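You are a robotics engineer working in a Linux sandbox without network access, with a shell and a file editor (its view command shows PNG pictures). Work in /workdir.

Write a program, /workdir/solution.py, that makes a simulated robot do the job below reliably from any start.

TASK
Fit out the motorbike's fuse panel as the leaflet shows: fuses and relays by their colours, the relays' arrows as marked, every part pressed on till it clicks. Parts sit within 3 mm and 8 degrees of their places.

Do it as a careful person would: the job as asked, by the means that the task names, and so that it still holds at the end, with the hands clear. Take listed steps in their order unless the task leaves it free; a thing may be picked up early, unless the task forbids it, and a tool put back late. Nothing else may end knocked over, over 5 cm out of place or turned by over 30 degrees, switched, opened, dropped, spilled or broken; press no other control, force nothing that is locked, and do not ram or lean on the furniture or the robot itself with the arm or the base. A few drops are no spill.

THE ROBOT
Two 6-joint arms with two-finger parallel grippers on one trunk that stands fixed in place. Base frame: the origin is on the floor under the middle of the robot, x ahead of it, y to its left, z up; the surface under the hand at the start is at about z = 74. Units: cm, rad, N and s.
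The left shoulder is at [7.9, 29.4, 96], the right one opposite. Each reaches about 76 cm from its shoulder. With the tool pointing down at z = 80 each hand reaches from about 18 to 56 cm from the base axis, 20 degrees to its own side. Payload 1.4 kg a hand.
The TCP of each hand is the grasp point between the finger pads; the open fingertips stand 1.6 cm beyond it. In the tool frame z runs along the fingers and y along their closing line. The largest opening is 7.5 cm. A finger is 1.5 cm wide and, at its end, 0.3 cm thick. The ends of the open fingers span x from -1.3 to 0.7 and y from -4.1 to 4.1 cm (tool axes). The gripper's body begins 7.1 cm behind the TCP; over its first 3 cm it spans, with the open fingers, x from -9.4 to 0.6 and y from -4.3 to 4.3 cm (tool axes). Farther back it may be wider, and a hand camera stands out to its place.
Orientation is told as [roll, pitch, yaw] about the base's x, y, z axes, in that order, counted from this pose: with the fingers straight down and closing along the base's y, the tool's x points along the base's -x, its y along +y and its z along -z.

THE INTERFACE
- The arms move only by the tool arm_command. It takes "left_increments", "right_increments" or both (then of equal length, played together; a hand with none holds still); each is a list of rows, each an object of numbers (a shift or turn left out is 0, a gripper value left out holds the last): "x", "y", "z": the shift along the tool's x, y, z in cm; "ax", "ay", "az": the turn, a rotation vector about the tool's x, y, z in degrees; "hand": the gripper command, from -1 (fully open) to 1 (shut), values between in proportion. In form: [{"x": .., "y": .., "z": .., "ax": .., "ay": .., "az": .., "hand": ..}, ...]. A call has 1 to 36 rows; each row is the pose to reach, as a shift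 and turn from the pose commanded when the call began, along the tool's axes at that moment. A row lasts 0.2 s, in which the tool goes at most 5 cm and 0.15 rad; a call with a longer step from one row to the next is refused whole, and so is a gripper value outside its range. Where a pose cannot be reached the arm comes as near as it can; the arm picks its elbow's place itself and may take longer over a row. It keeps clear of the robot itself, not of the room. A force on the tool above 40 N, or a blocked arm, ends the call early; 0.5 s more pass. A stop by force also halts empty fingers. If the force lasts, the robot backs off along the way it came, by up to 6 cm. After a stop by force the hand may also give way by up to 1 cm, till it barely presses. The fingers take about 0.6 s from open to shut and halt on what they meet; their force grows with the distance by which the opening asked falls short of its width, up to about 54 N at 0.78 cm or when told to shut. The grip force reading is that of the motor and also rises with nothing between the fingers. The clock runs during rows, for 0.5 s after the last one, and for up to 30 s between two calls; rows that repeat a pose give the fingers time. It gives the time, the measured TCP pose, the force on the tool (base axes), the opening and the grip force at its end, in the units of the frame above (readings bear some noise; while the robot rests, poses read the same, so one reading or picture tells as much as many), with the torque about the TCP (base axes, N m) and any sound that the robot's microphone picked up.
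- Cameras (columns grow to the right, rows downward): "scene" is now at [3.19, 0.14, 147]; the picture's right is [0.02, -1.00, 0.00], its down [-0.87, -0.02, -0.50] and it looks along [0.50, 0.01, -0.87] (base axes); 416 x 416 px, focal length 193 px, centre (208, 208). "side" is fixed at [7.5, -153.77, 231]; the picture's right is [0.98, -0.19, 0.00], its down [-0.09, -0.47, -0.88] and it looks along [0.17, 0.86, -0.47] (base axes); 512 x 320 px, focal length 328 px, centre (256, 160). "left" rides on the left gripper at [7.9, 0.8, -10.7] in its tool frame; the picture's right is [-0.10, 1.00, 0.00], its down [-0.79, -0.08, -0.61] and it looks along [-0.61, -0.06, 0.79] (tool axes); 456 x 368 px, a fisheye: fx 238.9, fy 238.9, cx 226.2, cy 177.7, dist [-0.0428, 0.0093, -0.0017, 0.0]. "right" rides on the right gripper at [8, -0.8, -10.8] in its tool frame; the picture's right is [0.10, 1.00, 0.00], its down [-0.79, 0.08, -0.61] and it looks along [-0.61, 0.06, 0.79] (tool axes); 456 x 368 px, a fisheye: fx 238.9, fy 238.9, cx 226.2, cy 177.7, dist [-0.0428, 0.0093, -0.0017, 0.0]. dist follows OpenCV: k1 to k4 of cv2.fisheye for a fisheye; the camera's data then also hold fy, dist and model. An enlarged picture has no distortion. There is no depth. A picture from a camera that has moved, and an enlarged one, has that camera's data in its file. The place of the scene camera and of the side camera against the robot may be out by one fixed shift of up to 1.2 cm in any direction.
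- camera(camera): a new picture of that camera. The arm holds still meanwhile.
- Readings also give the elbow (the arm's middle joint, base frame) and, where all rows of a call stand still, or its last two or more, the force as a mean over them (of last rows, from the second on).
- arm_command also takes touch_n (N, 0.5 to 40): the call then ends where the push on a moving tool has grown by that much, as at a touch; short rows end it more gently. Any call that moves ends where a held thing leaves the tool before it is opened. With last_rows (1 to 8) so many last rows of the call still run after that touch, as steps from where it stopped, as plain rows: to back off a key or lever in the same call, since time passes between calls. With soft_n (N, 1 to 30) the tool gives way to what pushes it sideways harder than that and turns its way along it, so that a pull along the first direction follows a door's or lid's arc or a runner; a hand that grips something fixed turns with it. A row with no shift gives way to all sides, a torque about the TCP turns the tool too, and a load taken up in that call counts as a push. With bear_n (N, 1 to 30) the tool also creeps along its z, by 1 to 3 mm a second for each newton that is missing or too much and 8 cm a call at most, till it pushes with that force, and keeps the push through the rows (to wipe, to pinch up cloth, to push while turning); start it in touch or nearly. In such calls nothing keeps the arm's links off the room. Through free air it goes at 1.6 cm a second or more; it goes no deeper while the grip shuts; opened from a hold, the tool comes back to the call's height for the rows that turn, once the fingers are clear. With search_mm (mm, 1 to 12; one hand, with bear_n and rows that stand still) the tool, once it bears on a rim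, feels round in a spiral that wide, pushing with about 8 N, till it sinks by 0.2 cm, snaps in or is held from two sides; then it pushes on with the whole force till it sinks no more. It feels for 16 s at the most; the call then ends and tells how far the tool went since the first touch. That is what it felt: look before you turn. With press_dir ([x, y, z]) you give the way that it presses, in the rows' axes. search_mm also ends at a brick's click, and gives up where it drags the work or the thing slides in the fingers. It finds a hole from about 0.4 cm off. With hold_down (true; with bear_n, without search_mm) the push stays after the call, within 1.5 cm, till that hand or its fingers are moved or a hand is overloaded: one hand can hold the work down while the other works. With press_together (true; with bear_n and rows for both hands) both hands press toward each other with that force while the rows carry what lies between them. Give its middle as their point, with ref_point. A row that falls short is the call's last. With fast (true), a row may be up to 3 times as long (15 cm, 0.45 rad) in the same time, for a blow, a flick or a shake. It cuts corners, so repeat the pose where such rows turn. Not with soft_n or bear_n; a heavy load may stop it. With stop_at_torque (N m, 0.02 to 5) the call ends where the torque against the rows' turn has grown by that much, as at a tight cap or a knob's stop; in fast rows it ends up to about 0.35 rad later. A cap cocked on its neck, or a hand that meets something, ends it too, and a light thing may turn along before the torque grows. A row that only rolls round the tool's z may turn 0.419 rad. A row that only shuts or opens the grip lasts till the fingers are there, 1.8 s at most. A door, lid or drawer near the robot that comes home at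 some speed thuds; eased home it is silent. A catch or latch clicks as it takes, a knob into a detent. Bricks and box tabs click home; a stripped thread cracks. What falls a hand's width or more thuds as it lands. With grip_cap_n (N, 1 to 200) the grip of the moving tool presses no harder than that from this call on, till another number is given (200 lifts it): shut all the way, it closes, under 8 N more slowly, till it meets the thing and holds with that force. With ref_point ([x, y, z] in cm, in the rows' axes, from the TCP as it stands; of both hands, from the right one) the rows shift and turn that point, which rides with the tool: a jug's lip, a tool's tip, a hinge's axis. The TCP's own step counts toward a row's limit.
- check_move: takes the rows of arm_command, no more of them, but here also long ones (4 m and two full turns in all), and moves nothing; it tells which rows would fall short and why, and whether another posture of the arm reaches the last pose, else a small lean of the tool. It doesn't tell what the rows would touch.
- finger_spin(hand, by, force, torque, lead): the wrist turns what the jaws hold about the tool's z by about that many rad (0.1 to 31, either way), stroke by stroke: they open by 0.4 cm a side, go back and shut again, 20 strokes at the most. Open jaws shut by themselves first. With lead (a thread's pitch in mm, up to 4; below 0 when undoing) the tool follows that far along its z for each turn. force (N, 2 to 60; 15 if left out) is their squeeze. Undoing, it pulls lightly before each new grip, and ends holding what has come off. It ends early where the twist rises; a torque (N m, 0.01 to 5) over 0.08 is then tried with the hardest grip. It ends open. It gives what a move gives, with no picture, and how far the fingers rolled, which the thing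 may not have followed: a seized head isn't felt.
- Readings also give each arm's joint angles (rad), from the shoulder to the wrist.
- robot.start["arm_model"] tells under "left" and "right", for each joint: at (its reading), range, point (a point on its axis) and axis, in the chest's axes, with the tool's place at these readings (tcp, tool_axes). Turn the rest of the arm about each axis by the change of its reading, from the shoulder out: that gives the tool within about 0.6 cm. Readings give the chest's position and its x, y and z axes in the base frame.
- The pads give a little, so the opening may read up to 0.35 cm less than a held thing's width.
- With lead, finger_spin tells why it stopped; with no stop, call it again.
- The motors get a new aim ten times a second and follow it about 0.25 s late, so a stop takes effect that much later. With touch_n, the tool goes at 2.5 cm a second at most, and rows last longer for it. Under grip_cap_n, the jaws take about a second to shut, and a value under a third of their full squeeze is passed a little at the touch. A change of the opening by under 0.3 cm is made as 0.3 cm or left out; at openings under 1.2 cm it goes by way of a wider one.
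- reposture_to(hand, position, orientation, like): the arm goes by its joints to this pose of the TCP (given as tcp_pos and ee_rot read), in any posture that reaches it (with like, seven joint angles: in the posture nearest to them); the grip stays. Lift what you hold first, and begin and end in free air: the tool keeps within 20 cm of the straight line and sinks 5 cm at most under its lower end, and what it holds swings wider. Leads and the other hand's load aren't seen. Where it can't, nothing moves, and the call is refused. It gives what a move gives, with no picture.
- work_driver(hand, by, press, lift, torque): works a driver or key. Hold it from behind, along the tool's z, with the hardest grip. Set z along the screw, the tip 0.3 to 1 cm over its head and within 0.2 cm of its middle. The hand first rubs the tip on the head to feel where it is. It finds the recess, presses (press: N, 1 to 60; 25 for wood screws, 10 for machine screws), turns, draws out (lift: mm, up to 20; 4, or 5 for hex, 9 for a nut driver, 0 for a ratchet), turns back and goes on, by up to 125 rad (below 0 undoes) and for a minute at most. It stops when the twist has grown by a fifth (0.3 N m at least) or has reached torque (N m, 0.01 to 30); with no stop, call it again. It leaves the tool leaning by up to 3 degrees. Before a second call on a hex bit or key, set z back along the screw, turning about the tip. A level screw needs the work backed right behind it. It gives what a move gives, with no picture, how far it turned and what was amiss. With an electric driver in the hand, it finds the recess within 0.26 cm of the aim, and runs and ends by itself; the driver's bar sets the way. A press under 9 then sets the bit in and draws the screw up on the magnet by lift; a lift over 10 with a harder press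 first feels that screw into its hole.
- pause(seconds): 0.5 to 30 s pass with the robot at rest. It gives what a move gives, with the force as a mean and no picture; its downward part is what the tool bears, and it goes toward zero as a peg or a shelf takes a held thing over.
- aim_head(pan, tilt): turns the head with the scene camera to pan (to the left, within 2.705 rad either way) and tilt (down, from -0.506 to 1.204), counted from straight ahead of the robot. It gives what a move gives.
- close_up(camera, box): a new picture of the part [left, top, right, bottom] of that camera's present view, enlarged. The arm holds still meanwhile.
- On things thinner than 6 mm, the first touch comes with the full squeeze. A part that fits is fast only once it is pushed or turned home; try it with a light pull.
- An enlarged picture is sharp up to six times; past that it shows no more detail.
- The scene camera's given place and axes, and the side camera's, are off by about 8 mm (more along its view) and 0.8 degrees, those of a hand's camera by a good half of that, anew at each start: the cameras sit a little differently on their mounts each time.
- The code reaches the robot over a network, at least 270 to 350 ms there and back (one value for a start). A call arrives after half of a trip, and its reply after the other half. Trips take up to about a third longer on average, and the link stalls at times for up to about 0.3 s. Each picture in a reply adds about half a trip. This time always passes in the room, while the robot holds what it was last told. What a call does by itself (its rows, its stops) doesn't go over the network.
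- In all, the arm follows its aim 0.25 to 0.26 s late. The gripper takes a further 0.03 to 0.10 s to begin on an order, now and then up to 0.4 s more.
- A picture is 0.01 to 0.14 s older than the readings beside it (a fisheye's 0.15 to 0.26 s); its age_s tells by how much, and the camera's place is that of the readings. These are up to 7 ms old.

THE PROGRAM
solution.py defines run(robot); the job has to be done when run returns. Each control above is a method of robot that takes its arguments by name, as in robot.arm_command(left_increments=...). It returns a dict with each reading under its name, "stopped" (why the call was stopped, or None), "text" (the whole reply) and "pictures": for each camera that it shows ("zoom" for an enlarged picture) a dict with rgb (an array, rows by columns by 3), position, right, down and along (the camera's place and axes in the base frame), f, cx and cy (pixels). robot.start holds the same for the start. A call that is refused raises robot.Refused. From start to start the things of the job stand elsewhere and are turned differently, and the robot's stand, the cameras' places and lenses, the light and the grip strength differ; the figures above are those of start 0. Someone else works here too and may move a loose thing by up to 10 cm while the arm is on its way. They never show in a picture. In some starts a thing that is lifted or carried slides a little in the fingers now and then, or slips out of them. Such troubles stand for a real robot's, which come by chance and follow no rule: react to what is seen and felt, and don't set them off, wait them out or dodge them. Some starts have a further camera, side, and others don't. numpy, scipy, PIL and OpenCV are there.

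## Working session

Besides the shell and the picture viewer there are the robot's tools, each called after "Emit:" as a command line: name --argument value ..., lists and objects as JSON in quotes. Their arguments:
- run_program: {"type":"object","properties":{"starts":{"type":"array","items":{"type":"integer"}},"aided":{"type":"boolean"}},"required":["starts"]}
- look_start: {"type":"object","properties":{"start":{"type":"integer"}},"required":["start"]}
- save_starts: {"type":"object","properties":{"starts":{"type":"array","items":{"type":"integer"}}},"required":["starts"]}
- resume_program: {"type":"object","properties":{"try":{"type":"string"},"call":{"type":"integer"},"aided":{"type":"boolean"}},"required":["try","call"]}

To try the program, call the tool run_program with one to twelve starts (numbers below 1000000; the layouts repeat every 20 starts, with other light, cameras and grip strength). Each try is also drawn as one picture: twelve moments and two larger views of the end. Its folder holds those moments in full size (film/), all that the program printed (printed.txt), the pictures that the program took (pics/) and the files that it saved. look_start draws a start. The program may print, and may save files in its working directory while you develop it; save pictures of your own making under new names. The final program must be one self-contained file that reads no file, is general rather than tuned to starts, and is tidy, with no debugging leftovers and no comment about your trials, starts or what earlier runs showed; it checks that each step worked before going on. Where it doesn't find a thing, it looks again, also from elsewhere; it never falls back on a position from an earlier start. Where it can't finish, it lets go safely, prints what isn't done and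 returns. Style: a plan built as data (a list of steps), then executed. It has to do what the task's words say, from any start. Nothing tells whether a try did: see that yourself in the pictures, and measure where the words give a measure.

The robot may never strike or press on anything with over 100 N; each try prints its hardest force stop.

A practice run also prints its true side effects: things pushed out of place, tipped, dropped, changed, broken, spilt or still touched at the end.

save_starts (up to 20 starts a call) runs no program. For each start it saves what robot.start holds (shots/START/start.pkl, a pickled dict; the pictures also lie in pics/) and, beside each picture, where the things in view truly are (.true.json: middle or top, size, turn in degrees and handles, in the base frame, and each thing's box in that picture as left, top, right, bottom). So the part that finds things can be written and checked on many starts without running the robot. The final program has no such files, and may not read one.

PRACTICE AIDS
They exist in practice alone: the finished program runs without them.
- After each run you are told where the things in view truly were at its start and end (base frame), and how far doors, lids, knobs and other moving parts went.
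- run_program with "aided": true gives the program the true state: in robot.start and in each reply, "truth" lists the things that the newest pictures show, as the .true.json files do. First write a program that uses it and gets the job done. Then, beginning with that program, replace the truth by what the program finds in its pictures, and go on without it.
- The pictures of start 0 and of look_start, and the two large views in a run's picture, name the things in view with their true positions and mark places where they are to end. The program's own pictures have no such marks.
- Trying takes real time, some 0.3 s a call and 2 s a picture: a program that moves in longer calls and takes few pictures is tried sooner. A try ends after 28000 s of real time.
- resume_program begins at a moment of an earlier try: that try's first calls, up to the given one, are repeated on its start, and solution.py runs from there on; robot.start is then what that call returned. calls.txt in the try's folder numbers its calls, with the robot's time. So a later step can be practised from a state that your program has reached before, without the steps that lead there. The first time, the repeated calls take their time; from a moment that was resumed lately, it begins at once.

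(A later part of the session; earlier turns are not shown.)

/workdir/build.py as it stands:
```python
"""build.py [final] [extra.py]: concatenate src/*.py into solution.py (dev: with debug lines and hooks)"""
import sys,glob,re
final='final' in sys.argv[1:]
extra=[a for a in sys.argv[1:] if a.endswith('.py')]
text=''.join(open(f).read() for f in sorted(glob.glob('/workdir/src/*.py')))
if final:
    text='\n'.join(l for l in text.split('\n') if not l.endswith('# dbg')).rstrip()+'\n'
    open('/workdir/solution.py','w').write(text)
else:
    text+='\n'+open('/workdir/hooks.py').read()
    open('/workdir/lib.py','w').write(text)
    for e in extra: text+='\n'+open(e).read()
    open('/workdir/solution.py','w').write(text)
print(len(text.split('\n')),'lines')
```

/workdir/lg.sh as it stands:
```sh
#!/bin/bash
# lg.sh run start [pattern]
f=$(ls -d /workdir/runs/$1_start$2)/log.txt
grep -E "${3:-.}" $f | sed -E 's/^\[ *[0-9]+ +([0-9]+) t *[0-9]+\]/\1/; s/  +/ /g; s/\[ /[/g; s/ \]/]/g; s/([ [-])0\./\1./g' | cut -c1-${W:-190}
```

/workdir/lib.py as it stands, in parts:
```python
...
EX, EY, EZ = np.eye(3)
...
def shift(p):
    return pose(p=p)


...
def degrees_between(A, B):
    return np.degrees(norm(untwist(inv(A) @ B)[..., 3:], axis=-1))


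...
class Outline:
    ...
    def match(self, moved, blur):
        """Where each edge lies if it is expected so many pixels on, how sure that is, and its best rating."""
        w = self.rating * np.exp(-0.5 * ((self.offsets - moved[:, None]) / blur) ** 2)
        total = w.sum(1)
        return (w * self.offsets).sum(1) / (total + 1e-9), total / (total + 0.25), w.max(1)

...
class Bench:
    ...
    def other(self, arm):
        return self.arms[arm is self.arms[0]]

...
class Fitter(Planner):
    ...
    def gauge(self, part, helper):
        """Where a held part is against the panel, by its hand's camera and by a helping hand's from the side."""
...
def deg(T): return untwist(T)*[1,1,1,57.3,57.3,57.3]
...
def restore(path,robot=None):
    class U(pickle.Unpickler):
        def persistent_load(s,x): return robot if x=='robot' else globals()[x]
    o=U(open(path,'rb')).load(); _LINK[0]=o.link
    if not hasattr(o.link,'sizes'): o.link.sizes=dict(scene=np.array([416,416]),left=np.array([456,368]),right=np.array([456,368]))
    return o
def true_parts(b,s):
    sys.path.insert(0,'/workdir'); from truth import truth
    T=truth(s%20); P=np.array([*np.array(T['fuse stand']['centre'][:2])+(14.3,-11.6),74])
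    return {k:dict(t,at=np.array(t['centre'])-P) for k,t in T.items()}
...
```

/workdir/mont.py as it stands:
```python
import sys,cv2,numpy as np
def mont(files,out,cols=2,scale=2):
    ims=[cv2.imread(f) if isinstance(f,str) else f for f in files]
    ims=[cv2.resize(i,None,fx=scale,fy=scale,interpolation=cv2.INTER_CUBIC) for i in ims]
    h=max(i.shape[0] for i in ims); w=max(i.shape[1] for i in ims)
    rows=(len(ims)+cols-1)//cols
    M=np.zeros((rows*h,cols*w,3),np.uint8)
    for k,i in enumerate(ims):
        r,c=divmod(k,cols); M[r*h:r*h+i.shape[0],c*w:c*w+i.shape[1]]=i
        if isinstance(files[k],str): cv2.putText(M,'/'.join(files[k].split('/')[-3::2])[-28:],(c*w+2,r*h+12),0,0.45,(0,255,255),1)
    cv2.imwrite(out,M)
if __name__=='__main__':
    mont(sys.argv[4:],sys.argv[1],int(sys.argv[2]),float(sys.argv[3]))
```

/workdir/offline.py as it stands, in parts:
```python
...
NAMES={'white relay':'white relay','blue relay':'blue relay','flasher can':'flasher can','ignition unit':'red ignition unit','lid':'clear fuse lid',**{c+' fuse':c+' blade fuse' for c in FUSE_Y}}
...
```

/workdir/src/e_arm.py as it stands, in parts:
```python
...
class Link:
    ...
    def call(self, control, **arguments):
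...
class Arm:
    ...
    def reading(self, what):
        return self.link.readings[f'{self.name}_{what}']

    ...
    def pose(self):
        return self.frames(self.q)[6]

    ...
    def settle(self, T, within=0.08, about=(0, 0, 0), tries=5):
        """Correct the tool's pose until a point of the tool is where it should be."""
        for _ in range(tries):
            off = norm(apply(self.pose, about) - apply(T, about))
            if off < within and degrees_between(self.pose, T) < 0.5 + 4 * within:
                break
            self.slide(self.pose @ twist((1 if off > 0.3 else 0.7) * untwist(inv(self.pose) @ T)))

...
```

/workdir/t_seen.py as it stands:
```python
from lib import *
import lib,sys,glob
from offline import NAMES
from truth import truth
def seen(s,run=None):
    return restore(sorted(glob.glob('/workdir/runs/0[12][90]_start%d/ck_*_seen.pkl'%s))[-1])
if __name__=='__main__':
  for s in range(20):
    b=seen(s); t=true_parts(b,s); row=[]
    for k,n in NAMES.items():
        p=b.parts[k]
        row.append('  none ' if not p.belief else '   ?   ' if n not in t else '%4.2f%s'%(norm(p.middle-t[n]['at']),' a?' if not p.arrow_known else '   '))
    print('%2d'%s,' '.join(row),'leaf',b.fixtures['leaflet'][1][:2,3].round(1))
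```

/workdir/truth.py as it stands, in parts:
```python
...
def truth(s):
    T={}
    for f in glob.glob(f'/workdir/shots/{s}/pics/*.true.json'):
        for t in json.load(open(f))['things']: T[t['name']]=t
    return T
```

View /tmp/m.png

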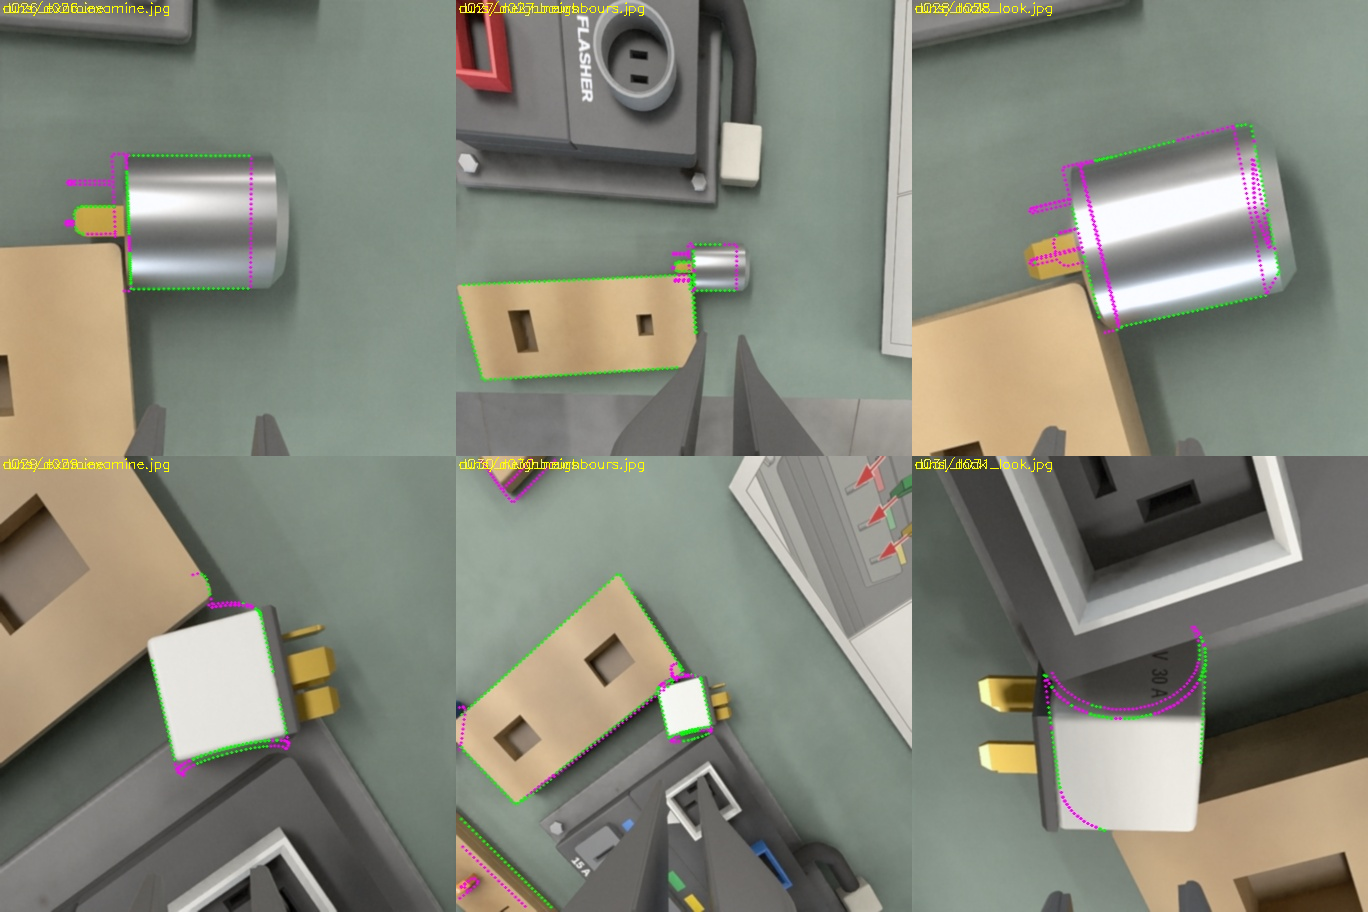

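View /workdir/runs/019_start5/d002_survey.jpg

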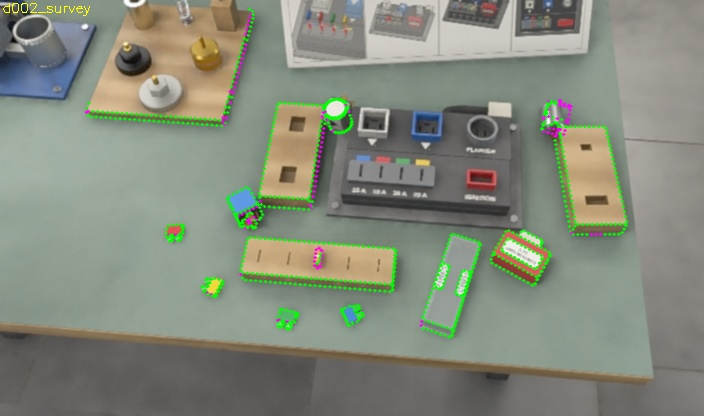

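```bash
cd /workdir && cat > t_z.py <<'EOF'
from t_seen import *
R=[]
for s in range(20):
    b=seen(s); t=true_parts(b,s); row=[]
    for k,n in NAMES.items():
        p=b.parts[k]
        if n in t and p.belief and norm(p.middle-t[n]['at'])<2:
            R.append((s,list(NAMES).index(k),*t[n]['at'],*(p.middle-t[n]['at']))); row.append('%5.2f'%R[-1][-1])
        else: row.append('     ')
    print('%2d'%s,' '.join(row))
R=np.array(R); A=np.c_[np.ones(len(R)),R[:,2:4]/10]
for j in (5,6,7):
    c=np.linalg.lstsq(A,R[:,j],rcond=None)[0]; print(c,np.std(R[:,j]-A@c))
for k in range(9): print(list(NAMES)[k],np.median(R[R[:,1]==k,5:],0))
EOF
python3 t_z.py; cat truth.py | head -20; grep -o '"[a-z ]*": *\[[^]]*\]' shots/0/pics/000_scene.true.json | head -5
```

```text
 0 -0.37 -0.66 -0.19 -0.10 -0.06 -0.10 -0.03 -0.35 -0.17
 1 -0.44 -1.22 -0.87 -0.13 -0.27 -0.22 -0.20 -0.23 -0.25
 2 -0.24 -0.33 -0.20 -0.11  0.04 -0.02 -0.22  0.03  0.07
 3 -0.55 -0.39 -0.44 -0.38 -0.17 -0.21 -0.11 -0.05 -0.11
 4 -0.22 -0.43 -0.44 -0.15  0.00 -0.34 -0.29 -0.10 -0.15
 5       -0.54       -0.35 -0.03 -0.32 -0.43 -0.31 -0.55
 6 -0.35 -0.60 -0.96 -0.17  0.08 -0.32 -1.43 -0.13 -0.11
 7 -0.36 -0.37  0.45  0.02  0.03 -0.27 -0.17 -0.44 -0.24
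 8 -0.59 -0.23 -0.80 -0.17  0.08 -0.37 -0.20 -0.28 -0.23
 9 -0.31 -0.89 -0.24 -0.47 -0.04 -0.24 -0.65 -0.22 -0.14
10 -0.28 -0.25 -0.29 -0.31 -0.05 -0.60 -0.15       -0.19
11 -0.46 -0.53 -0.23 -0.34 -0.12 -0.17 -0.24 -0.55      
12 -0.50 -0.36  0.01 -0.26  0.05 -0.43 -0.11 -0.15 -0.07
13 -0.51  0.12 -0.32 -0.59 -0.19 -0.45 -0.09 -0.29 -0.18
14 -0.29 -0.21       -0.50  0.07 -0.12  0.05 -0.08 -0.22
15 -0.51 -0.53 -0.05 -0.32 -0.07 -0.20  0.01 -0.26 -0.01
16 -0.26 -0.24  0.01 -0.31 -0.06 -0.16 -0.02  0.04 -0.20
17 -0.41 -0.60 -0.37 -0.19 -0.04 -0.39 -0.32 -0.19 -0.30
18 -0.30 -1.39 -1.34 -0.30  0.13 -0.04 -0.11 -0.82 -0.07
19 -0.43 -0.22 -0.72 -0.06 -0.04       -0.27 -0.29 -0.15
[-0.3   0.08 -0.01] 0.22509777340328277
[-0.09  0.01  0.03] 0.20964003820824673
[-0.33 -0.09 -0.03] 0.2487303103243879
white relay [-0.29 -0.01 -0.37]
blue relay [-0.37  0.02 -0.41]
flasher can [-0.22 -0.04 -0.31]
ignition unit [-0.39 -0.18 -0.28]
lid [-0.4  -0.11 -0.04]
yellow fuse [-0.44 -0.12 -0.24]
green fuse [-0.34 -0.11 -0.18]
red fuse [-0.36 -0.02 -0.23]
blue fuse [-0.38 -0.06 -0.17]
import json,glob
def truth(s):
    T={}
    for f in glob.glob(f'/workdir/shots/{s}/pics/*.true.json'):
        for t in json.load(open(f))['things']: T[t['name']]=t
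    return T
"things": [{"name": "yellow blade fuse", "centre": [31.0, 10.9, 74.3]
"size": [0.5, 1.9, 1.9]
"centre": [30.7, 29.9, 74.3]
"size": [0.5, 1.9, 1.9]
"centre": [39.7, -4.4, 74.3]
```

```bash
cd /workdir && for a in "019 1 blue.relay|flasher" "019 6 flasher|green.fuse" "019 9 blue.relay|green.fuse" "020 18 blue.relay|flasher|red.fuse" "019 8 flasher" "019 7 flasher"; do set -- $a; echo "== $2"; ./lg.sh $1 $2 "(spot|identify|look|SEEN) ($3)|leaning" ; done; ./lg.sh 020 18 "sight|fingers"
```

```text
== 1
9 spot blue relay .62 [.8 22.87 1.41]
9 spot flasher can .65 [10.65 -18.56 1.46]
72 identify blue relay .72 [.91 .42 -.03]
76 look blue relay .75 1681 .96 [1.01 23.14 1.08] [-.16 -.11 .02 .81 -.22 -.59]
76 SEEN blue relay [1.01 23.14 1.08] [.9 .43 -.02] [.43 -.9 .] [. . . .]
80 identify blue relay .48 [.91 .42 -.03]
87 identify flasher can .53 [-.31 -.95 .07]
87 leaning .53 [-.31 -.95 .07]
90 look flasher can .48 1040 1.0 [10.92 -19. .63] [.05 .12 .15 -1.28 .43 2.62]
90 SEEN flasher can [10.92 -19. .63] [-.31 -.95 .05] [-.95 .31 -.02] None
94 leaning .53 [.12 .46 -.88]
== 6
9 spot green fuse .53 [-8.6 5.08 .28]
9 spot flasher can .5 None
9 spot flasher can .45 [-14.44 1.46 1.39]
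72 leaning .58 [.04 -.99 .16]
79 leaning .56 [1. .03 -.04]
93 identify flasher can .53 [-.84 -.54 .01]
93 leaning .53 [-.84 -.54 .01]
94 identify green fuse .64 [-.69 -.73 .01]
97 look flasher can .56 1229 .98 [-13.64 .97 .97] [-.7 -.32 -.16 -1.18 -2.03 1.29]
97 SEEN flasher can [-13.64 .97 .97] [-.83 -.55 .06] [-. -.1 -1.] None
116 identify green fuse .67 [-. -.07 1.]
117 identify flasher can .65 [-.87 -.5 .02]
120 look green fuse .48 571 .92 [-8.89 4.67 -.52] [-.03 -.08 .24 -.3 -.25 -.64]
120 SEEN green fuse [-8.89 4.67 -.52] [.01 -.08 1.] [-.55 -.83 -.06] None
131 identify green fuse .65 [.02 -.08 1.]
== 9
9 spot blue relay .67 [-1.13 26.49 1.39]
9 spot green fuse .56 [-10.65 8.02 .26]
72 identify blue relay .67 [-.53 .85 -.02]
76 look blue relay .65 1526 .92 [-1.01 26.5 .86] [.02 -.02 -.16 .78 -.06 1.05]
76 SEEN blue relay [-1.01 26.5 .86] [-.53 .85 -.01] [.85 .53 -.02] [.8 .67 .6 .66]
80 identify blue relay .45 [-.53 .85 -.03]
87 leaning .53 [.23 -.97 -.01]
107 identify green fuse .85 [-.95 -.31 -.08]
111 look green fuse .75 813 1.0 [-10.74 8.16 .22] [.19 -.24 .1 3.56 .16 .12]
111 SEEN green fuse [-10.74 8.16 .22] [-.95 -.31 -.02] [-.31 .95 -.01] None
129 identify green fuse .7 [-.97 -.25 -.04]
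== 18
9 spot blue relay .5 None
9 spot red fuse .68 [-10.64 13.2 .25]
9 spot flasher can .69 [-10.47 -4.95 1.5]
9 spot blue relay .4 [4.77 12.73 1.37]
72 identify blue relay .43 [.91 .41 -.02]
72 leaning .43 [.9 .39 -.18]
76 look blue relay .48 1579 .79 [4.06 12.64 1.23] [-.6 -.07 -.52 1.65 3.12 -2.71]
76 SEEN blue relay [4.06 12.64 1.23] [.92 .39 -.08] [.39 -.91 .16] [.84 .74 .62 .66]
80 identify blue relay .79 [-.4 .91 -.1]
86 identify flasher can .57 [-.9 .44 .01]
90 look flasher can .55 1307 .96 [-10.31 -5.02 1.37] [.03 -.74 -.2 -1.43 .17 -.55]
90 SEEN flasher can [-10.31 -5.02 1.37] [-.9 .44 -.07] [.44 .9 -.01] None
95 identify flasher can .43 [-.31 -.93 -.17]
110 identify flasher can .68 [-.88 .45 -.14]
116 identify red fuse .86 [-.06 -1. .02]
120 look red fuse .72 739 .98 [-10.84 13.4 .18] [-. .16 -. -1.68 -.54 7.25]
120 SEEN red fuse [-10.84 13.4 .18] [-.05 -1. .02] [-1. .05 .02] None
124 identify red fuse .79 [-.07 -.99 -.12]
== 8
9 spot flasher can .72 [11.25 -20.17 1.41]
73 leaning .0 [.13 .52 .85]
87 identify flasher can .61 [-.01 1. .]
91 look flasher can .48 1062 .92 [11.91 -20.1 .7] [-.08 -.01 .08 .11 -.14 .64]
91 SEEN flasher can [11.91 -20.1 .7] [-.02 1. .] [.77 .01 .63] None
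124 leaning .41 [-.74 .3 .6]
== 7
9 spot flasher can .57 [-16.43 -19.88 1.45]
87 identify flasher can .55 [-.35 .94 -.02]
87 leaning .54 [-.35 .94 -.02]
91 look flasher can .55 1173 1.0 [-16.75 -19.93 1.41] [-.01 -.4 -.02 .9 .7 .22]
91 SEEN flasher can [-16.75 -19.93 1.41] [-.34 .94 -.01] [.94 .34 -.] None
94 leaning .86 [.01 -.64 .77]
131 identify flasher can .43 [-.38 .92 .1]
12 fingers left .75 [.29 -.28 -.35 .31 .33 .21]
14 fingers left .71 [.27 -.28 -.31 .4 .35 .26]
17 sight left [.77 .77 .77] [.32 -.84 2.06 -2.32 -1.53 1.72]
20 sight left [.72 .72 .72] [-.61 -.49 -.5 -.23 .93 -.6]
23 sight left [.75 .75 .75] [.27 -.14 .59 -.1 -.29 .01]
26 sight left [.8 .8 .8] [.43 -.67 .03 .14 -.33 -.17]
29 sight left [.83 .84 .83] [.16 .05 .06 .04 .28 -.27]
32 sight left [.78 .78 .78] [.19 -.12 .04 -.49 .16 .07]
35 sight left [.8 .8 .8] [.07 -.19 .01 -.42 .02 -.09]
38 sight left [.8 .8 .8] [-. -.04 -.01 -.38 .09 .15]
42 fingers right .69 [.48 -.12 .05 -.01 .34 -.05]
44 fingers right .7 [.47 -.12 .08 -.06 .44 -.07]
47 sight right [.81 .81 .81] [-.65 .97 1.35 1.71 -.78 -.87]
50 sight right [.75 .75 .75] [-.01 .39 .09 .63 -.65 .17]
53 sight right [.78 .78 .78] [.02 -.16 -.17 -.03 .22 -.35]
56 sight right [.81 .81 .81] [.15 -.19 -.16 -.49 -.59 .27]
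59 sight right [.78 .78 .78] [.11 .41 -.12 .28 -.03 .16]
62 sight right [.76 .76 .76] [.21 .01 .28 -1.06 .16 -.29]
65 sight right [.76 .76 .76] [.15 -.08 .07 -.04 -.05 -.07]
68 sight right [.8 .8 .8] [.08 -.1 -.07 -.29 -.01 -.02]
```

```bash
cd /workdir && for s in 21 23; do ./lg.sh 015 $s | awk '/fit the flasher/{f=1} /SEATED flasher/{f=0} f' | grep -E "identify flasher|look|inspect|offer|gauge|check|press|eased|shut|settled|chain"; done; python3 -c "
from truth import truth
for k,v in truth(0).items(): print(k,v['size'])" | head -12
```

```text
259 identify flasher can .53 [-.32 -.95 -.03]
262 look flasher can .44 1077 .83 [11.19 -18.91 .8] [-.28 -.25 .07 1.76 -.97 3.73]
262 chain flasher can 7.37 [('left', [.0, 1.0, .3], [1.0, .0, .0], [.0, .1, 1.4]), ('right', [-.5, .0, -.9], [.0, -1.0, .0], [-.1, .0, 1.8])]
267 look flasher can .49 1100 .99 [11.22 -18.22 .97] [.18 -.21 -.67 -.62 -.56 -1.65]
273 look flasher can .46 1260 .99 [11.18 -17.93 1.07] [.11 -.13 -.27 -.83 -.06 -1.08]
281 settled [-.19 .13 -.03 -.13 -.19 -.24] [-.1 . -.9]
282 shut left 2.87 3.0 [2.1 -.3 2.7]
284 inspect flasher can .56 1087 .99 [-.04 .02 .45 .91 -4.74 -.5] 2.87
284 chain flasher can 4.61 [('left', [.0, 1.0, .2], [1.0, .0, .0], [-.0, .6, 1.1]), ('right', [.5, .0, -.9], [.0, 1.0, .0], [.1, .0, 1.8])]
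286 inspect flasher can .59 1067 1.0 [-.06 . .11 .43 -.03 .05] 2.87
288 chain flasher can 4.61 [('left', [.0, 1.0, .2], [1.0, .0, .0], [-.0, .7, 1.1]), ('right', [.5, .0, -.9], [.0, 1.0, .0], [.1, .0, 1.8])]
290 inspect flasher can .54 1057 .99 [-.02 .01 .02 .39 . .06] 2.87
294 offer .55 872 .99 [.04 -.03 -.07 -1.38 -.74 -.41]
297 offer .55 953 .99 [.02 .1 -.06 -.82 -.58 -.31]
300 offer .59 915 .99 [.02 -.08 -.03 -1.01 -.61 -.28]
307 settled [. .01 -.02 -.01 -.04 -.12] [-.8 -2.2 .9]
308 shut right 2.87 3.0 [-1. -2.7 1.2]
311 inspect flasher can .64 1099 .99 [-.18 .01 .2 -.43 1.46 .1] 2.87
312 chain flasher can 2.04 [('right', [.5, .0, -.9], [.0, 1.0, .0], [.2, .0, 1.7])]
315 inspect flasher can .62 1079 .98 [-.01 -. .12 .25 .06 -.38] 2.87
319 gauge .53 498 [-.15 .37 3.68] [.04 .04 .01 -. .11 .02]
319 gauge .71 383 [-.27 .35 3.75] [-.13 -.02 .07 -.06 .61 .09]
327 gauge .69 519 [.2 .14 1.84] [-. .01 .06 -.07 .15 -.]
327 gauge .71 370 [.12 .13 1.88] [-.08 -.01 .04 -.05 .58 .08]
333 checkpoint hover flasher can
333 press [-.67 .03 -1.27 -.04 -.05 .05] 1.44 [-.5 -.7 -1.] 2.87
334 press [-.67 .02 -1.24 -.04 -.04 .05] 1.42 [.7 2.1 .4] 2.87
335 press [-.62 -.01 -1.11 -.05 .01 .15] 1.27 [2. 1.5 .] 2.87
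336 press [-.45 -.04 -.96 .01 .07 .06] 1.06 [-.3 -2. -.8] 2.87
337 press [-.46 .05 -.8 -.1 -.17 .14] .93 [-2.6 -3.7 .2] 2.84
338 press [-.35 .01 -.54 -.04 -.04 .05] .65 [-3.5 -3.3 .3] 2.87
339 press [-.34 -.04 -.47 -.04 -.04 .05] .58 [-.1 .6 -.3] 2.87
340 press [-.19 .01 -.27 .01 -.04 .05] .34 [-.3 . .5] 2.84
341 press [-.05 -.02 -.07 .01 -.04 .05] .14 [-.6 -.1 2.8] 2.84
342 press [-.01 -. -.03 .07 -.03 -.05] .12 [-1.1 .2 4.] 2.87
343 press [-.01 -.01 .06 .16 -.14 -.11] .07 [. 1.7 6.2] 2.84
344 press [-.01 -.05 .12 .22 -.2 -.12] .09 [-.7 .8 9.6] 2.87
345 press [.05 -.07 .17 .28 -.48 -.24] .1 [-2.9 1. 14.1] 2.87
346 press [.09 -.12 .26 .28 -.29 -.33] .04 [-6.6 -2. 15.5] 2.87
347 press [.15 -.07 .32 .36 -.28 -.48] -.01 [-7.1 -5.7 17.4] 2.87
348 press [.2 -.09 .4 .48 -.16 -.57] -.01 [-7.1 -2.1 22.1] 2.87
349 press [.25 -.1 .48 .39 -.07 -.21] -.05 [-6.5 -4.5 24.7] 2.9
350 press [.38 -.16 .68 .23 -.4 -.34] -.19 [-8.3 -3. 29.7] 2.84
351 press [.54 -.19 .9 .5 -.05 -.51] -.49 [-11.6 -8.6 28.1] 2.84
353 eased [-.15 -.07 .02 .37 -.49 -.09] [-2.6 -.9 -3.2] heard: snap
357 check flasher can .69 382 [.01 -.01 -.04 -.25 -1.14 .43] True
353 identify flasher can .57 [.25 .97 -.05]
357 look flasher can .65 1227 1.0 [-23.02 -5.21 1.35] [-.19 -.46 .15 2.59 .36 -1.65]
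357 chain flasher can 5.97 [('right', [.0, 1.0, .0], [-1.0, .0, .0], [.0, .6, .4]), ('left', [-.3, .0, -1.0], [.0, -1.0, .0], [.2, -.0, 1.7])]
360 look flasher can .63 1395 .99 [-22.8 -5.1 1.2] [.19 .13 .16 -.38 -.23 1.28]
366 look flasher can .62 1646 .99 [-22.66 -5.16 1.16] [.16 .04 -.02 -.1 -.12 -.26]
374 settled [.02 -.09 .03 .01 .16 -.21] [-1.1 .1 -.2]
375 shut right 2.85 3.0 [1. .9 .]
377 inspect flasher can .68 1074 1.0 [-.04 -. .08 -.32 -.13 .18] 2.85
387 identify flasher can .56 [.59 .81 -.02]
391 look flasher can .61 1225 .89 [-19.82 -13.61 1.33] [-.16 -.33 .08 .47 -.51 -1.78]
391 chain flasher can 5.8 [('left', [.0, 1.0, -.3], [1.0, .0, .0], [.0, .6, 1.2]), ('right', [-.5, .0, -.9], [.0, -1.0, .0], [-.1, .0, 1.8])]
396 look flasher can .64 1330 1.0 [-19.61 -14.01 1.51] [.41 -.14 -.2 .88 .51 .07]
400 look flasher can .63 1479 1.0 [-19.53 -14.03 1.51] [.08 .01 .03 .21 .11 -.34]
408 settled [-.06 .01 .02 -.08 -.14 -.11] [-.3 .4 .7]
409 shut left 2.85 3.0 [.1 .1 1.1]
411 inspect flasher can .55 1213 .95 [-.04 . .01 .16 .54 .44] 2.85
411 chain flasher can 4.62 [('left', [.0, 1.0, -.3], [1.0, .0, .0], [-.0, .6, 1.1]), ('right', [-.5, .0, -.9], [.0, -1.0, .0], [-.1, .0, 1.8])]
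414 inspect flasher can .72 1234 1.0 [-.01 . . .15 -.14 -.07] 2.85
418 offer .64 860 1.0 [.01 -.02 -.06 -.72 .55 -1.11]
421 offer .63 1016 1.0 [-.01 .05 -.06 -.25 .58 -.96]
424 offer .62 1002 1.0 [-.04 .06 . -.02 .57 -.51]
432 settled [.03 .13 .08 -.06 -.11 .12] [-.9 -2. .5]
433 shut right 2.85 3.0 [-.9 .2 -.2]
436 inspect flasher can .68 1040 .99 [-.03 .01 .2 .16 1.28 -.33] 2.85
437 chain flasher can 6.42 [('right', [-.5, .0, -.9], [.0, -1.0, .0], [-.3, -.0, 1.6]), ('left', [.0, .0, 1.0], [-1.0, .0, .0], [.0, .1, 2.4]), ('right', [-.5, .0, -.9], [.0, -1.0, .0], [-.1
439 inspect flasher can .6 1039 1.0 [-.01 . .03 -.08 .02 -.14] 2.85
443 offer .76 1360 1.0 [.14 .07 .16 -.38 -1.7 1.38]
446 offer .78 1594 1.0 [-.01 .01 -.04 .06 -.68 1.09]
449 offer .78 1636 .99 [.02 -.01 -.04 .07 -.52 .58]
456 settled [-.03 -.03 -.03 -. -.06 .03] [1.5 -.3 -1.1]
457 shut left 2.85 3.0 [.2 1. .8]
460 inspect flasher can .71 1379 .99 [.02 -. .15 .32 .2 -.33] 2.85
461 chain flasher can 4.62 [('left', [.0, .0, 1.0], [-1.0, .0, .0], [.0, .1, 2.6]), ('right', [-.5, .0, -.9], [.0, -1.0, .0], [-.1, .0, 1.8])]
463 inspect flasher can .67 1371 .99 [-.02 -. .04 -.02 .19 .01] 2.85
467 offer .7 845 1.0 [-.05 -.03 -.17 -.68 .61 -.02]
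470 offer .69 963 1.0 [-.03 .01 -.09 -.3 .51 -.14]
473 offer .7 951 1.0 [-.01 -. -.01 -.18 .42 -.14]
481 settled [.08 -.14 . .53 -.08 .25] [.2 .1 -2.]
482 shut right 2.85 3.0 [-.6 -.5 .]
485 inspect flasher can .61 968 .95 [.23 .01 -.21 .09 -3.82 -.26] 2.85
486 chain flasher can 2.27 [('right', [-.6, .0, -.8], [.0, -1.0, .0], [.1, -.0, 1.9])]
489 inspect flasher can .6 969 .96 [.03 -.01 -.04 .06 .01 .01] 2.85
493 gauge .62 540 [-.08 .08 3.] [-.03 -.01 -.01 .13 . -.09]
493 gauge .1 445 [-.09 .08 3.01] [.01 . .01 -.06 .03 -.]
501 gauge .71 531 [-.07 .14 1.61] [-.04 -.05 -.02 -.11 -.09 .04]
501 gauge .11 426 [-.05 .14 1.62] [-.02 .01 .01 -.03 .06 -.03]
507 checkpoint hover flasher can
507 press [-.63 -.19 -1.17 .11 .31 -.09] 1.32 [2.4 1. .1] 2.85
508 press [-.65 -.02 -1.08 -.09 -.03 -.03] 1.26 [.6 .7 -.9] 2.85
509 press [-.53 .02 -.91 .05 .09 -.09] 1.05 [-2.7 -2.1 -.8] 2.85
510 press [-.52 .01 -.75 -.06 -.08 .01] .93 [.2 .1 .8] 2.85
511 press [-.45 .03 -.72 -.12 -.2 .02] .96 [1.1 2.1 5.9] 2.85
512 press [-.46 -.02 -.66 .03 -.2 .07] .91 [-2. -1.1 5.2] 2.85
513 press [-.46 -.12 -.58 .19 -.26 -.12] .89 [-5.1 -3.6 7.9] 2.85
514 press [-.42 -.09 -.56 .22 -.21 -.17] .88 [-5.6 -3.5 8.7] 2.85
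515 press [-.35 -.05 -.48 .44 -.32 -.17] .89 [-4.3 -2.8 14.8] 2.85
516 press [-.45 -.06 -.2 .27 -.89 -.15] .78 [-7.3 -4.9 18.] 2.85
517 press [-.7 .08 .25 .26 -1.63 .2] .48 [-3.1 -2. 14.8] 2.85
518 press [-.66 .12 .27 .09 -1.69 .2] .47 [-1.7 -2. 16.6] 2.85
519 press [-.61 .12 .31 .09 -1.68 .2] .44 [-2.4 -2. 18.] 2.85
520 press [-.57 .13 .32 -.03 -1.68 .2] .43 [-1.1 -2.2 19.1] 2.85
521 press [-.5 .15 .35 -.14 -1.68 .19] .4 [-2.2 -1.8 20.7] 2.85
522 press [-.5 .18 .47 -.33 -1.97 .34] .33 [-.7 -2.5 22.] 2.85
523 press [-.44 .14 .5 -.08 -1.74 .29] .27 [-.6 -2.6 21.8] 2.85
524 press [-.22 -.02 .68 .02 -1.51 .43] .02 [.3 -2.5 22.9] 2.85
525 press [-.15 .05 .68 -.02 -1.51 .38] -.0 [2. -3.6 23.7] 2.85
526 press [-.17 .05 .79 .27 -1.28 .28] -.07 [2.1 -3.7 24.7] 2.85
527 press [-.04 .04 .87 .21 -1.46 .29] -.18 [2.6 -5.3 25.8] 2.85
528 press [.11 -.02 1.02 .21 -1.46 .29] -.38 [3.6 -4.2 26.6] 2.85
529 press [.26 . 1.15 .43 -1.17 .09] -.57 [5.1 -5.8 26.3] 2.85
530 press [.36 -.05 1.21 .37 -1.29 .19] -.69 [4.5 -4.9 25.6] 2.85
532 eased [-1.22 .24 .52 .6 -4.48 .79] [1.1 1. .9] 
536 check flasher can .37 689 [-.13 .04 1.44 .98 -6.08 .43] False
543 identify flasher can .68 [-.02 -.06 1.]
546 look flasher can .27 1242 1.0 [3.52 -6.51 5.76] [.08 .42 -.26 -.34 .21 .09]
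546 chain flasher can 2.11 [('left', [.1, -.2, -1.0], [.9, .5, .0], [.1, -.2, 1.8])]
550 look flasher can .29 1423 1.0 [3.54 -6.25 5.86] [.05 .26 .08 -.07 .43 .04]
556 look flasher can .33 1494 1.0 [3.46 -6.17 5.95] [-.07 .1 .09 .17 .33 -.31]
564 settled [.05 .09 .13 -.49 .14 .17] [2.2 -.3 .8]
565 shut left 2.82 3.0 [2.9 -.4 9.2]
567 inspect flasher can .51 996 .99 [.53 -.01 -.32 -2.34 -3.63 1.07] 2.82
567 chain flasher can .62 [('left', [.2, -.3, -.9], [.9, .5, .0], [.1, -.0, 2.4])]
570 inspect flasher can .6 1040 .98 [.23 -.01 -.15 -.35 -3.27 .7] 2.82
574 gauge .64 564 [-.03 .11 3.11] [.04 -.07 -.07 -.15 .38 .14]
574 gauge .65 504 [-.02 .08 3.06] [.01 -.03 -.05 .61 .32 -.02]
582 gauge .73 532 [.04 -.05 1.77] [.07 -.08 -.09 -.03 .2 .13]
582 gauge .69 504 [.05 -.07 1.73] [.01 -.01 -.04 .5 .27 -.08]
588 checkpoint hover flasher can
588 press [-.8 .14 -1.52 -.16 -.17 .04] 1.72 [-4.6 3.1 -.4] 2.82
589 press [-.68 .12 -1.47 -.09 -.05 -.06] 1.65 [.5 1. .9] 2.82
590 press [-.42 .09 -1.33 .1 .23 -.15] 1.4 [.5 -1.1 .2] 2.82
591 press [-.43 .04 -1.02 .03 .17 -.05] 1.1 [-2.6 .6 -.3] 2.82
592 press [-.47 -. -.94 .14 .06 -.05] 1.09 [-.4 -.1 2.1] 2.82
593 press [-.34 -.03 -.67 .09 -.34 -.17] .84 [1.9 -2.1 4.7] 2.82
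594 press [-.3 -. -.65 .09 -.45 -.17] .82 [2. -.7 5.2] 2.82
595 press [-.26 .01 -.6 .2 -.34 -.17] .8 [-4.4 2.6 7.1] 2.82
596 press [-.31 -.05 -.53 .26 -.06 -.06] .82 [-5.7 2.4 10.6] 2.82
597 press [-.2 -.04 -.49 .1 -.17 -.17] .84 [-1.6 1. 15.7] 2.82
598 press [-.16 .01 -.44 .07 -.22 -.22] .83 [-1.5 1.6 18.3] 2.82
599 press [-.1 -.06 -.36 .2 -.34 -.17] .87 [-4.6 2.5 25.2] 2.82
600 press [-.06 -.15 -.22 .48 .05 -.21] .75 [-8.6 5.1 26.3] 2.82
601 press [.16 -.23 .52 .1 -.17 -.17] -.13 [-3.8 3.6 20.9] 2.85
603 eased [-.03 -.2 .23 .31 -.63 -.33] [1.2 -1.2 -.5] heard: snap
607 check flasher can .7 439 [-.02 .02 .01 -1.34 -.65 .3] True
yellow blade fuse [0.5, 1.9, 1.9]
red blade fuse [0.5, 1.9, 1.9]
blue blade fuse [0.5, 1.9, 1.9]
green blade fuse [0.5, 1.9, 1.9]
white relay [2.8, 2.8, 4.1]
blue relay [2.8, 2.8, 4.1]
flasher can [3.0, 3.0, 4.7]
red ignition unit [5.6, 2.4, 4.8]
clear fuse lid [10.9, 3.5, 2.4]
orange blade fuse [0.5, 1.9, 1.9]
fuse stand [17.0, 4.4, 2.0]
relay stand [6.0, 14.0, 2.5]
```

```bash
cd /workdir && d=runs/015_start23; ls $d/*gauge.jpg $d/*check.jpg | xargs -n1 basename | tr '\n' ' '; G=($(ls $d/*gauge.jpg)); C=($(ls $d/*check.jpg)); python3 mont.py /tmp/m.png 4 0.85 ${G[@]:16:4} ${G[@]:20:4} ${C[0]} ${C[1]} $(ls runs/015_start21/*gauge.jpg | sed -n '19,20p')
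```

```text
d041_gauge.jpg d042_gauge.jpg d045_gauge.jpg d046_gauge.jpg d048_check.jpg d051_check.jpg d061_gauge.jpg d062_gauge.jpg d065_gauge.jpg d066_gauge.jpg d070_gauge.jpg d071_gauge.jpg d074_gauge.jpg d075_gauge.jpg d079_gauge.jpg d080_gauge.jpg d083_gauge.jpg d084_gauge.jpg d088_gauge.jpg d089_gauge.jpg d092_gauge.jpg d093_gauge.jpg d135_gauge.jpg d136_gauge.jpg d139_gauge.jpg d140_gauge.jpg d142_check.jpg d152_gauge.jpg d153_gauge.jpg d156_gauge.jpg d157_gauge.jpg d159_check.jpg d169_gauge.jpg d170_gauge.jpg d173_gauge.jpg d174_gauge.jpg d176_check.jpg 
```

View /tmp/m.png

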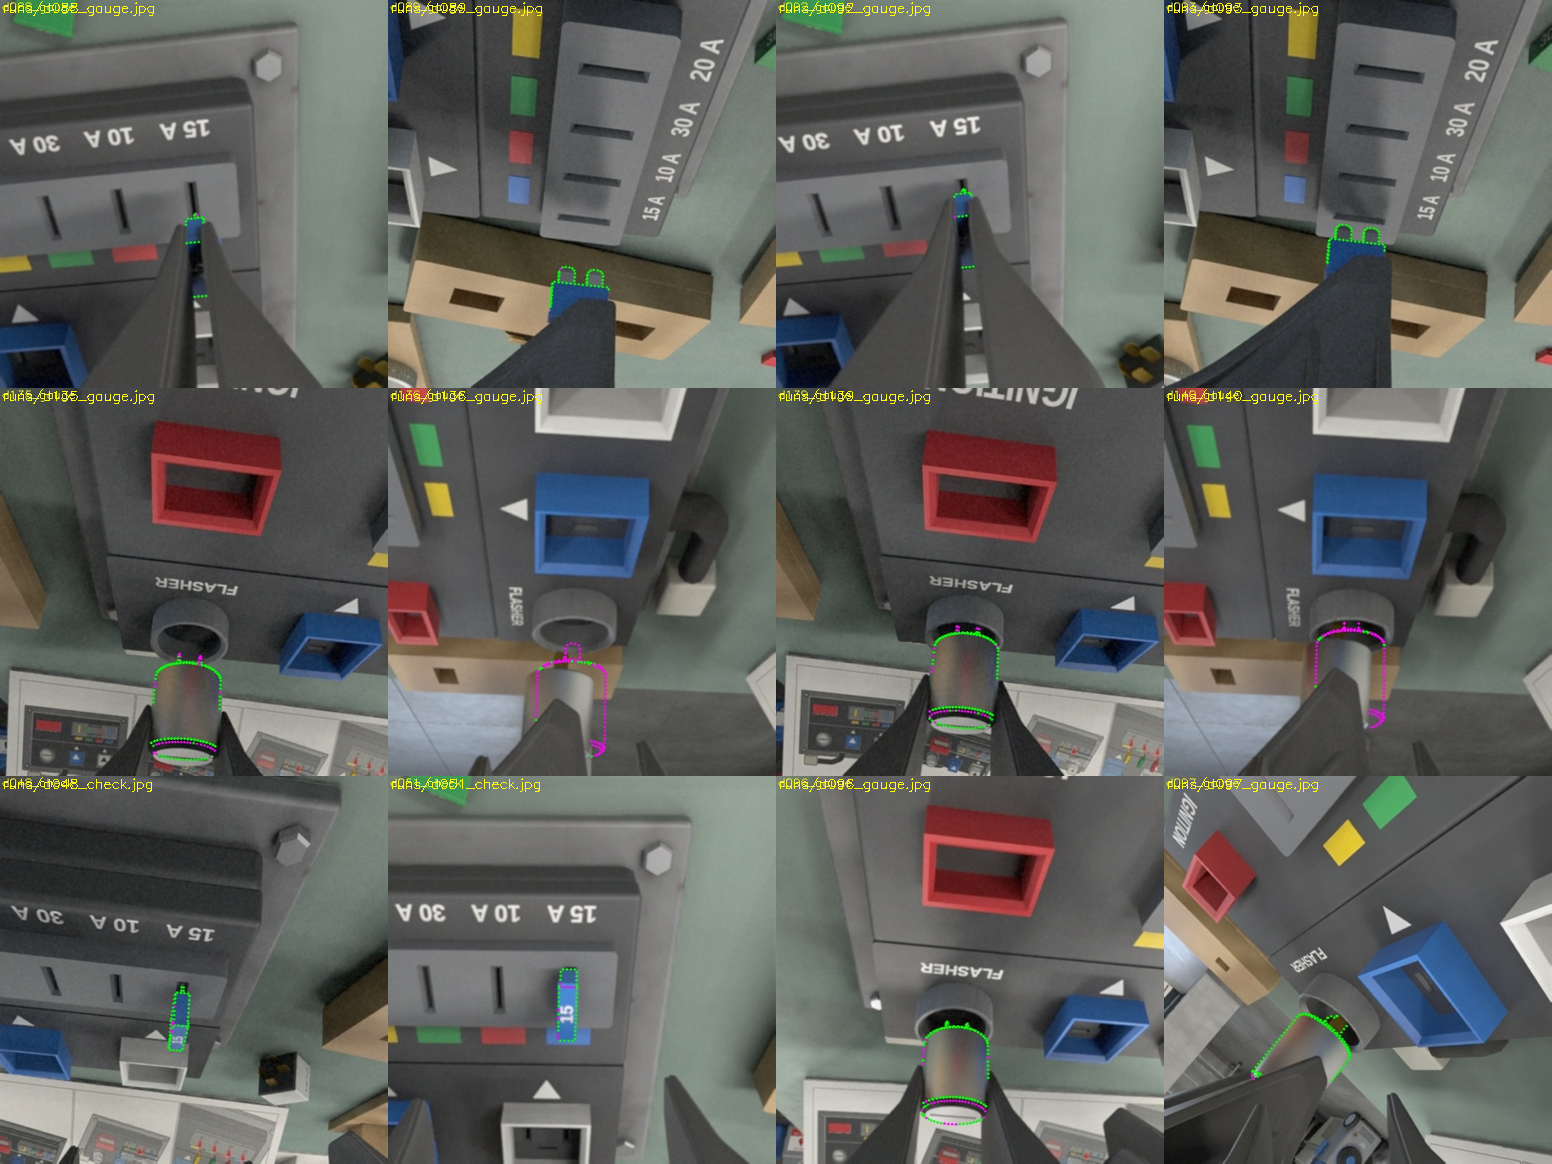

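```bash
cd /workdir && ./lg.sh 015 23 | awk '/fit the blue fuse/{f=1} /fit the flasher/{f=0} f' | grep -E "gauge|check|press|eased|TEXT|TROUBLE|chain" | head -52;  ./lg.sh 015 23 | sed -n '/^377/,/^387/p' | cut -c1-150
```

```text
78 chain blue fuse 9.68 [('left', [.0, 1.0, .0], [1.0, .0, .0], [-.0, -.1, .2]), ('right', [-.7, .0, -.7], [.0, -1.0, .0], [-.1, .0, .7])]
95 chain blue fuse 7.13 [('left', [.0, 1.0, .0], [1.0, .0, .0], [-.0, .1, .3]), ('right', [-.7, .0, -.7], [.0, -1.0, .0], [-.1, .0, .7])]
118 chain blue fuse 3.71 [('right', [-.7, .0, -.7], [.0, -1.0, .0], [-.2, -.0, .9])]
125 gauge .67 196 [-.05 -.01 2.26] [.05 -.01 .02 -. -.02 .26]
125 gauge .66 265 [-.22 -.02 2.31] [.16 .01 .04 -.02 -. .07]
133 gauge .58 195 [-.11 .04 .87] [.06 -.01 .04 .01 -.01 .24]
133 gauge .62 259 [-.23 .04 .9] [.12 . .03 .02 -.09 .08]
139 checkpoint hover blue fuse
139 press [-.66 -.11 -.71 -.01 .11 -.36] .97 [-1.6 -3.2 -.4] .39
140 press [-.87 .08 -.77 -.25 -.17 -.07] 1.16 [-2. -4.5 -.1] .39
141 press [-.48 -.04 -.45 -.11 .06 -.11] .66 [.5 2.2 .3] .39
142 press [-.42 -.02 -.38 -.09 -.11 -.03] .62 [2.1 3.4 2.5] .39
143 press [-.36 -.06 -.34 .03 -.45 .23] .55 [1.8 4.4 3.] .39
144 press [-.34 -.03 -.28 .4 -.29 -.1] .54 [1. 4. 5.4] .39
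145 press [-.29 -.05 -.19 .55 -.18 -.19] .43 [-4.3 -4.5 5.] .39
146 press [-.25 -.07 -.16 .07 -.46 -.14] .45 [-1.6 2.8 7.8] .39
147 press [-.2 -.06 -.09 .26 -.46 -.18] .36 [-3.8 -4.1 7.6] .39
148 press [-.17 -.07 -.06 .32 -.4 -.18] .35 [-6.1 -3.9 9.5] .39
149 press [-.06 -.07 .06 .54 -.58 -.3] .24 [-7.7 -5.6 12.1] .39
150 press [-.02 -.06 .1 .27 -.86 -.33] .27 [-5.2 1.7 16.1] .39
151 press [.04 -.04 .13 .41 -.75 -.41] .18 [-8.3 -5.9 15.1] .39
152 press [.09 -.06 .21 .58 -.59 -.54] .19 [-10.3 -6.9 20.3] .39
153 press [.15 -.06 .21 .58 -.76 -.53] .2 [-8.2 -3.5 23.] .39
154 press [.18 -.13 .29 .26 -1.09 -.32] .17 [-10.4 -3. 25.2] .39
155 press [.21 -.17 .37 .46 -.86 -.25] .14 [-12. -4.4 27.4] .39
156 press [.46 -.18 .49 .55 -.75 -.45] -.07 [-10.9 -5.7 29.8] .39
157 press [.51 -.23 .58 .73 -.59 -.62] -.19 [-12.7 -6.2 29.3] .39
158 press [.69 -.29 .72 .75 -.37 -.67] -.39 [-14.1 -5.1 30.3] .39
159 press [.76 -.28 .77 .86 -.31 -.67] -.48 [-13.4 -6. 30.1] .39
160 press [.92 -.39 .85 .7 -.19 -.55] -.6 [-14.9 -7. 32.5] .39
162 eased [-.29 -. -.1 .46 -1.15 -.52] [-3.3 -5.2 .] 
166 check blue fuse .72 259 [. -. .44 .66 .31 -.66] False
175 press [-.13 . -.86 .03 -.02 -.26] .87 [.6 -1.1 .2] .0
176 press [.05 .02 -.73 -. .1 .08] .74 [1.4 -1.3 1.1] .0
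177 press [-.01 .01 -.47 -.12 .27 .03] .49 [-3.1 1. .7] .0
178 press [-.04 -.07 -.26 -.12 .16 .03] .28 [-2.4 -.1 .6] .0
179 press [. -.05 -.16 .44 .38 -.14] .27 [1.3 -1.3 5.1] .0
180 press [.02 -.06 -.12 .39 .49 -.14] .25 [-3. .1 6.3] .0
181 press [.16 -.02 -.04 .39 .49 -.14] .25 [1.9 -1.6 11.3] .0
182 press [.17 -.25 .06 .48 .21 .26] .23 [.7 -1.6 15.] .0
183 press [.16 -.28 .14 .71 .38 .26] .23 [-1.3 -1.3 19.3] .0
184 press [.2 -.25 .22 .87 .37 .14] .25 [-1.9 -2.8 24.8] .0
185 press [.38 -.18 .41 .98 .77 .03] .1 [-3.3 -2.8 27.2] .0
186 press [.46 -.4 .71 .99 .89 .03] -.18 [-4.5 -1.9 28.6] .0
187 press [.51 -.32 .77 1.16 1.05 -.03] -.19 [-5.2 -4.8 31.5] .0
188 press [.56 -.29 .84 1.1 1.17 -.14] -.23 [-6. -4.1 33.2] .0
190 eased [.21 -.41 -.09 1.9 .86 .08] [2.2 .6 2.8] 
193 check blue fuse .57 218 [.03 .07 .3 -1.15 1.17 -.31] False
202 chain blue fuse 1.43 [('left', [.0, .0, -1.0], [.0, -1.0, .0], [.5, -.0, .4])]
219 chain blue fuse .42 [('left', [.0, .0, -1.0], [.0, -1.0, .0], [.5, .0, .4])]
226 gauge .62 80 [.08 .11 2.41] [-.04 . -.06 -. -.09 .06]
226 gauge .82 185 [.02 .11 2.5] [.06 -. .09 .01 -.11 -.09]
377 inspect flasher can .68 1074 1.0 [-.04 -. .08 -.32 -.13 .18] 2.85
384 leaflet 84.4 [18.3 . . . . -4.8] .0
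384 spot lid .91 [-18.84 -20.65 1.21]
387 identify flasher can .56 [.59 .81 -.02]
```

```bash
cd /workdir && ls runs/015_start23/ck* runs/015_start21/ck* | xargs -n1 basename | tr '\n' ' '; cat > x_press.py <<'EOF'
def run(robot):
    b=restore('/workdir/runs/015_start23/ck_139_hover_blue_fuse.pkl',robot); part=b.parts['blue fuse']; arm=part.hand; b.link.heard=''
    seat=min(part.seat@part.twins,key=lambda T:degrees_between(T,part.pose))
    home=seat@inv(b.gauge(part,b.other(arm)))@arm.pose
    arm.settle(shift((part.entry+0.1)*EZ)@home,0.06,part.belief.T[:3,3])
    def tell(tag): print(tag,(arm.pose-home)[:3,3],deg(arm.pose@inv(home))[3:],np.array(arm.reading('contact_force')),np.array(arm.reading('wrist_torque')),b.link.heard)
    tell('hover')
    for n in (8,15,20,25,30,30):
        d=arm.pose[:3,:3].T@-EZ
        r=b.link.call('arm_command',**{arm.name+'_increments':[{'x':0}]*8},bear_n=n,press_dir=d.tolist(),soft_n=2)
        tell(n); print([l for l in r['text'].split('\n') if not re.match(r'(t:|left_|right_|chest|head pan|(left|right) joints allow)',l)],r['stopped'])
        if b.clicked: break
    print(b.gauge(part,b.other(arm))[:3,3]-seat[:3,3])
EOF
python3 build.py x_press.py
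```

```text
ck_068_cal.pkl ck_140_hover_green_fuse.pkl ck_172_hover_green_fuse.pkl ck_205_hover_green_fuse.pkl ck_236_hover_green_fuse.pkl ck_333_hover_flasher_can.pkl ck_357_flasher_can.pkl ck_483_hover_yellow_fuse.pkl ck_576_hover_yellow_fuse.pkl ck_604_hover_yellow_fuse.pkl ck_631_hover_yellow_fuse.pkl ck_660_hover_yellow_fuse.pkl ck_068_cal.pkl ck_139_hover_blue_fuse.pkl ck_240_hover_blue_fuse.pkl ck_271_hover_blue_fuse.pkl ck_299_hover_blue_fuse.pkl ck_332_hover_blue_fuse.pkl ck_507_hover_flasher_can.pkl ck_588_hover_flasher_can.pkl ck_607_flasher_can.pkl ck_660_hover_lid.pkl ck_676_lid.pkl 1906 lines
```

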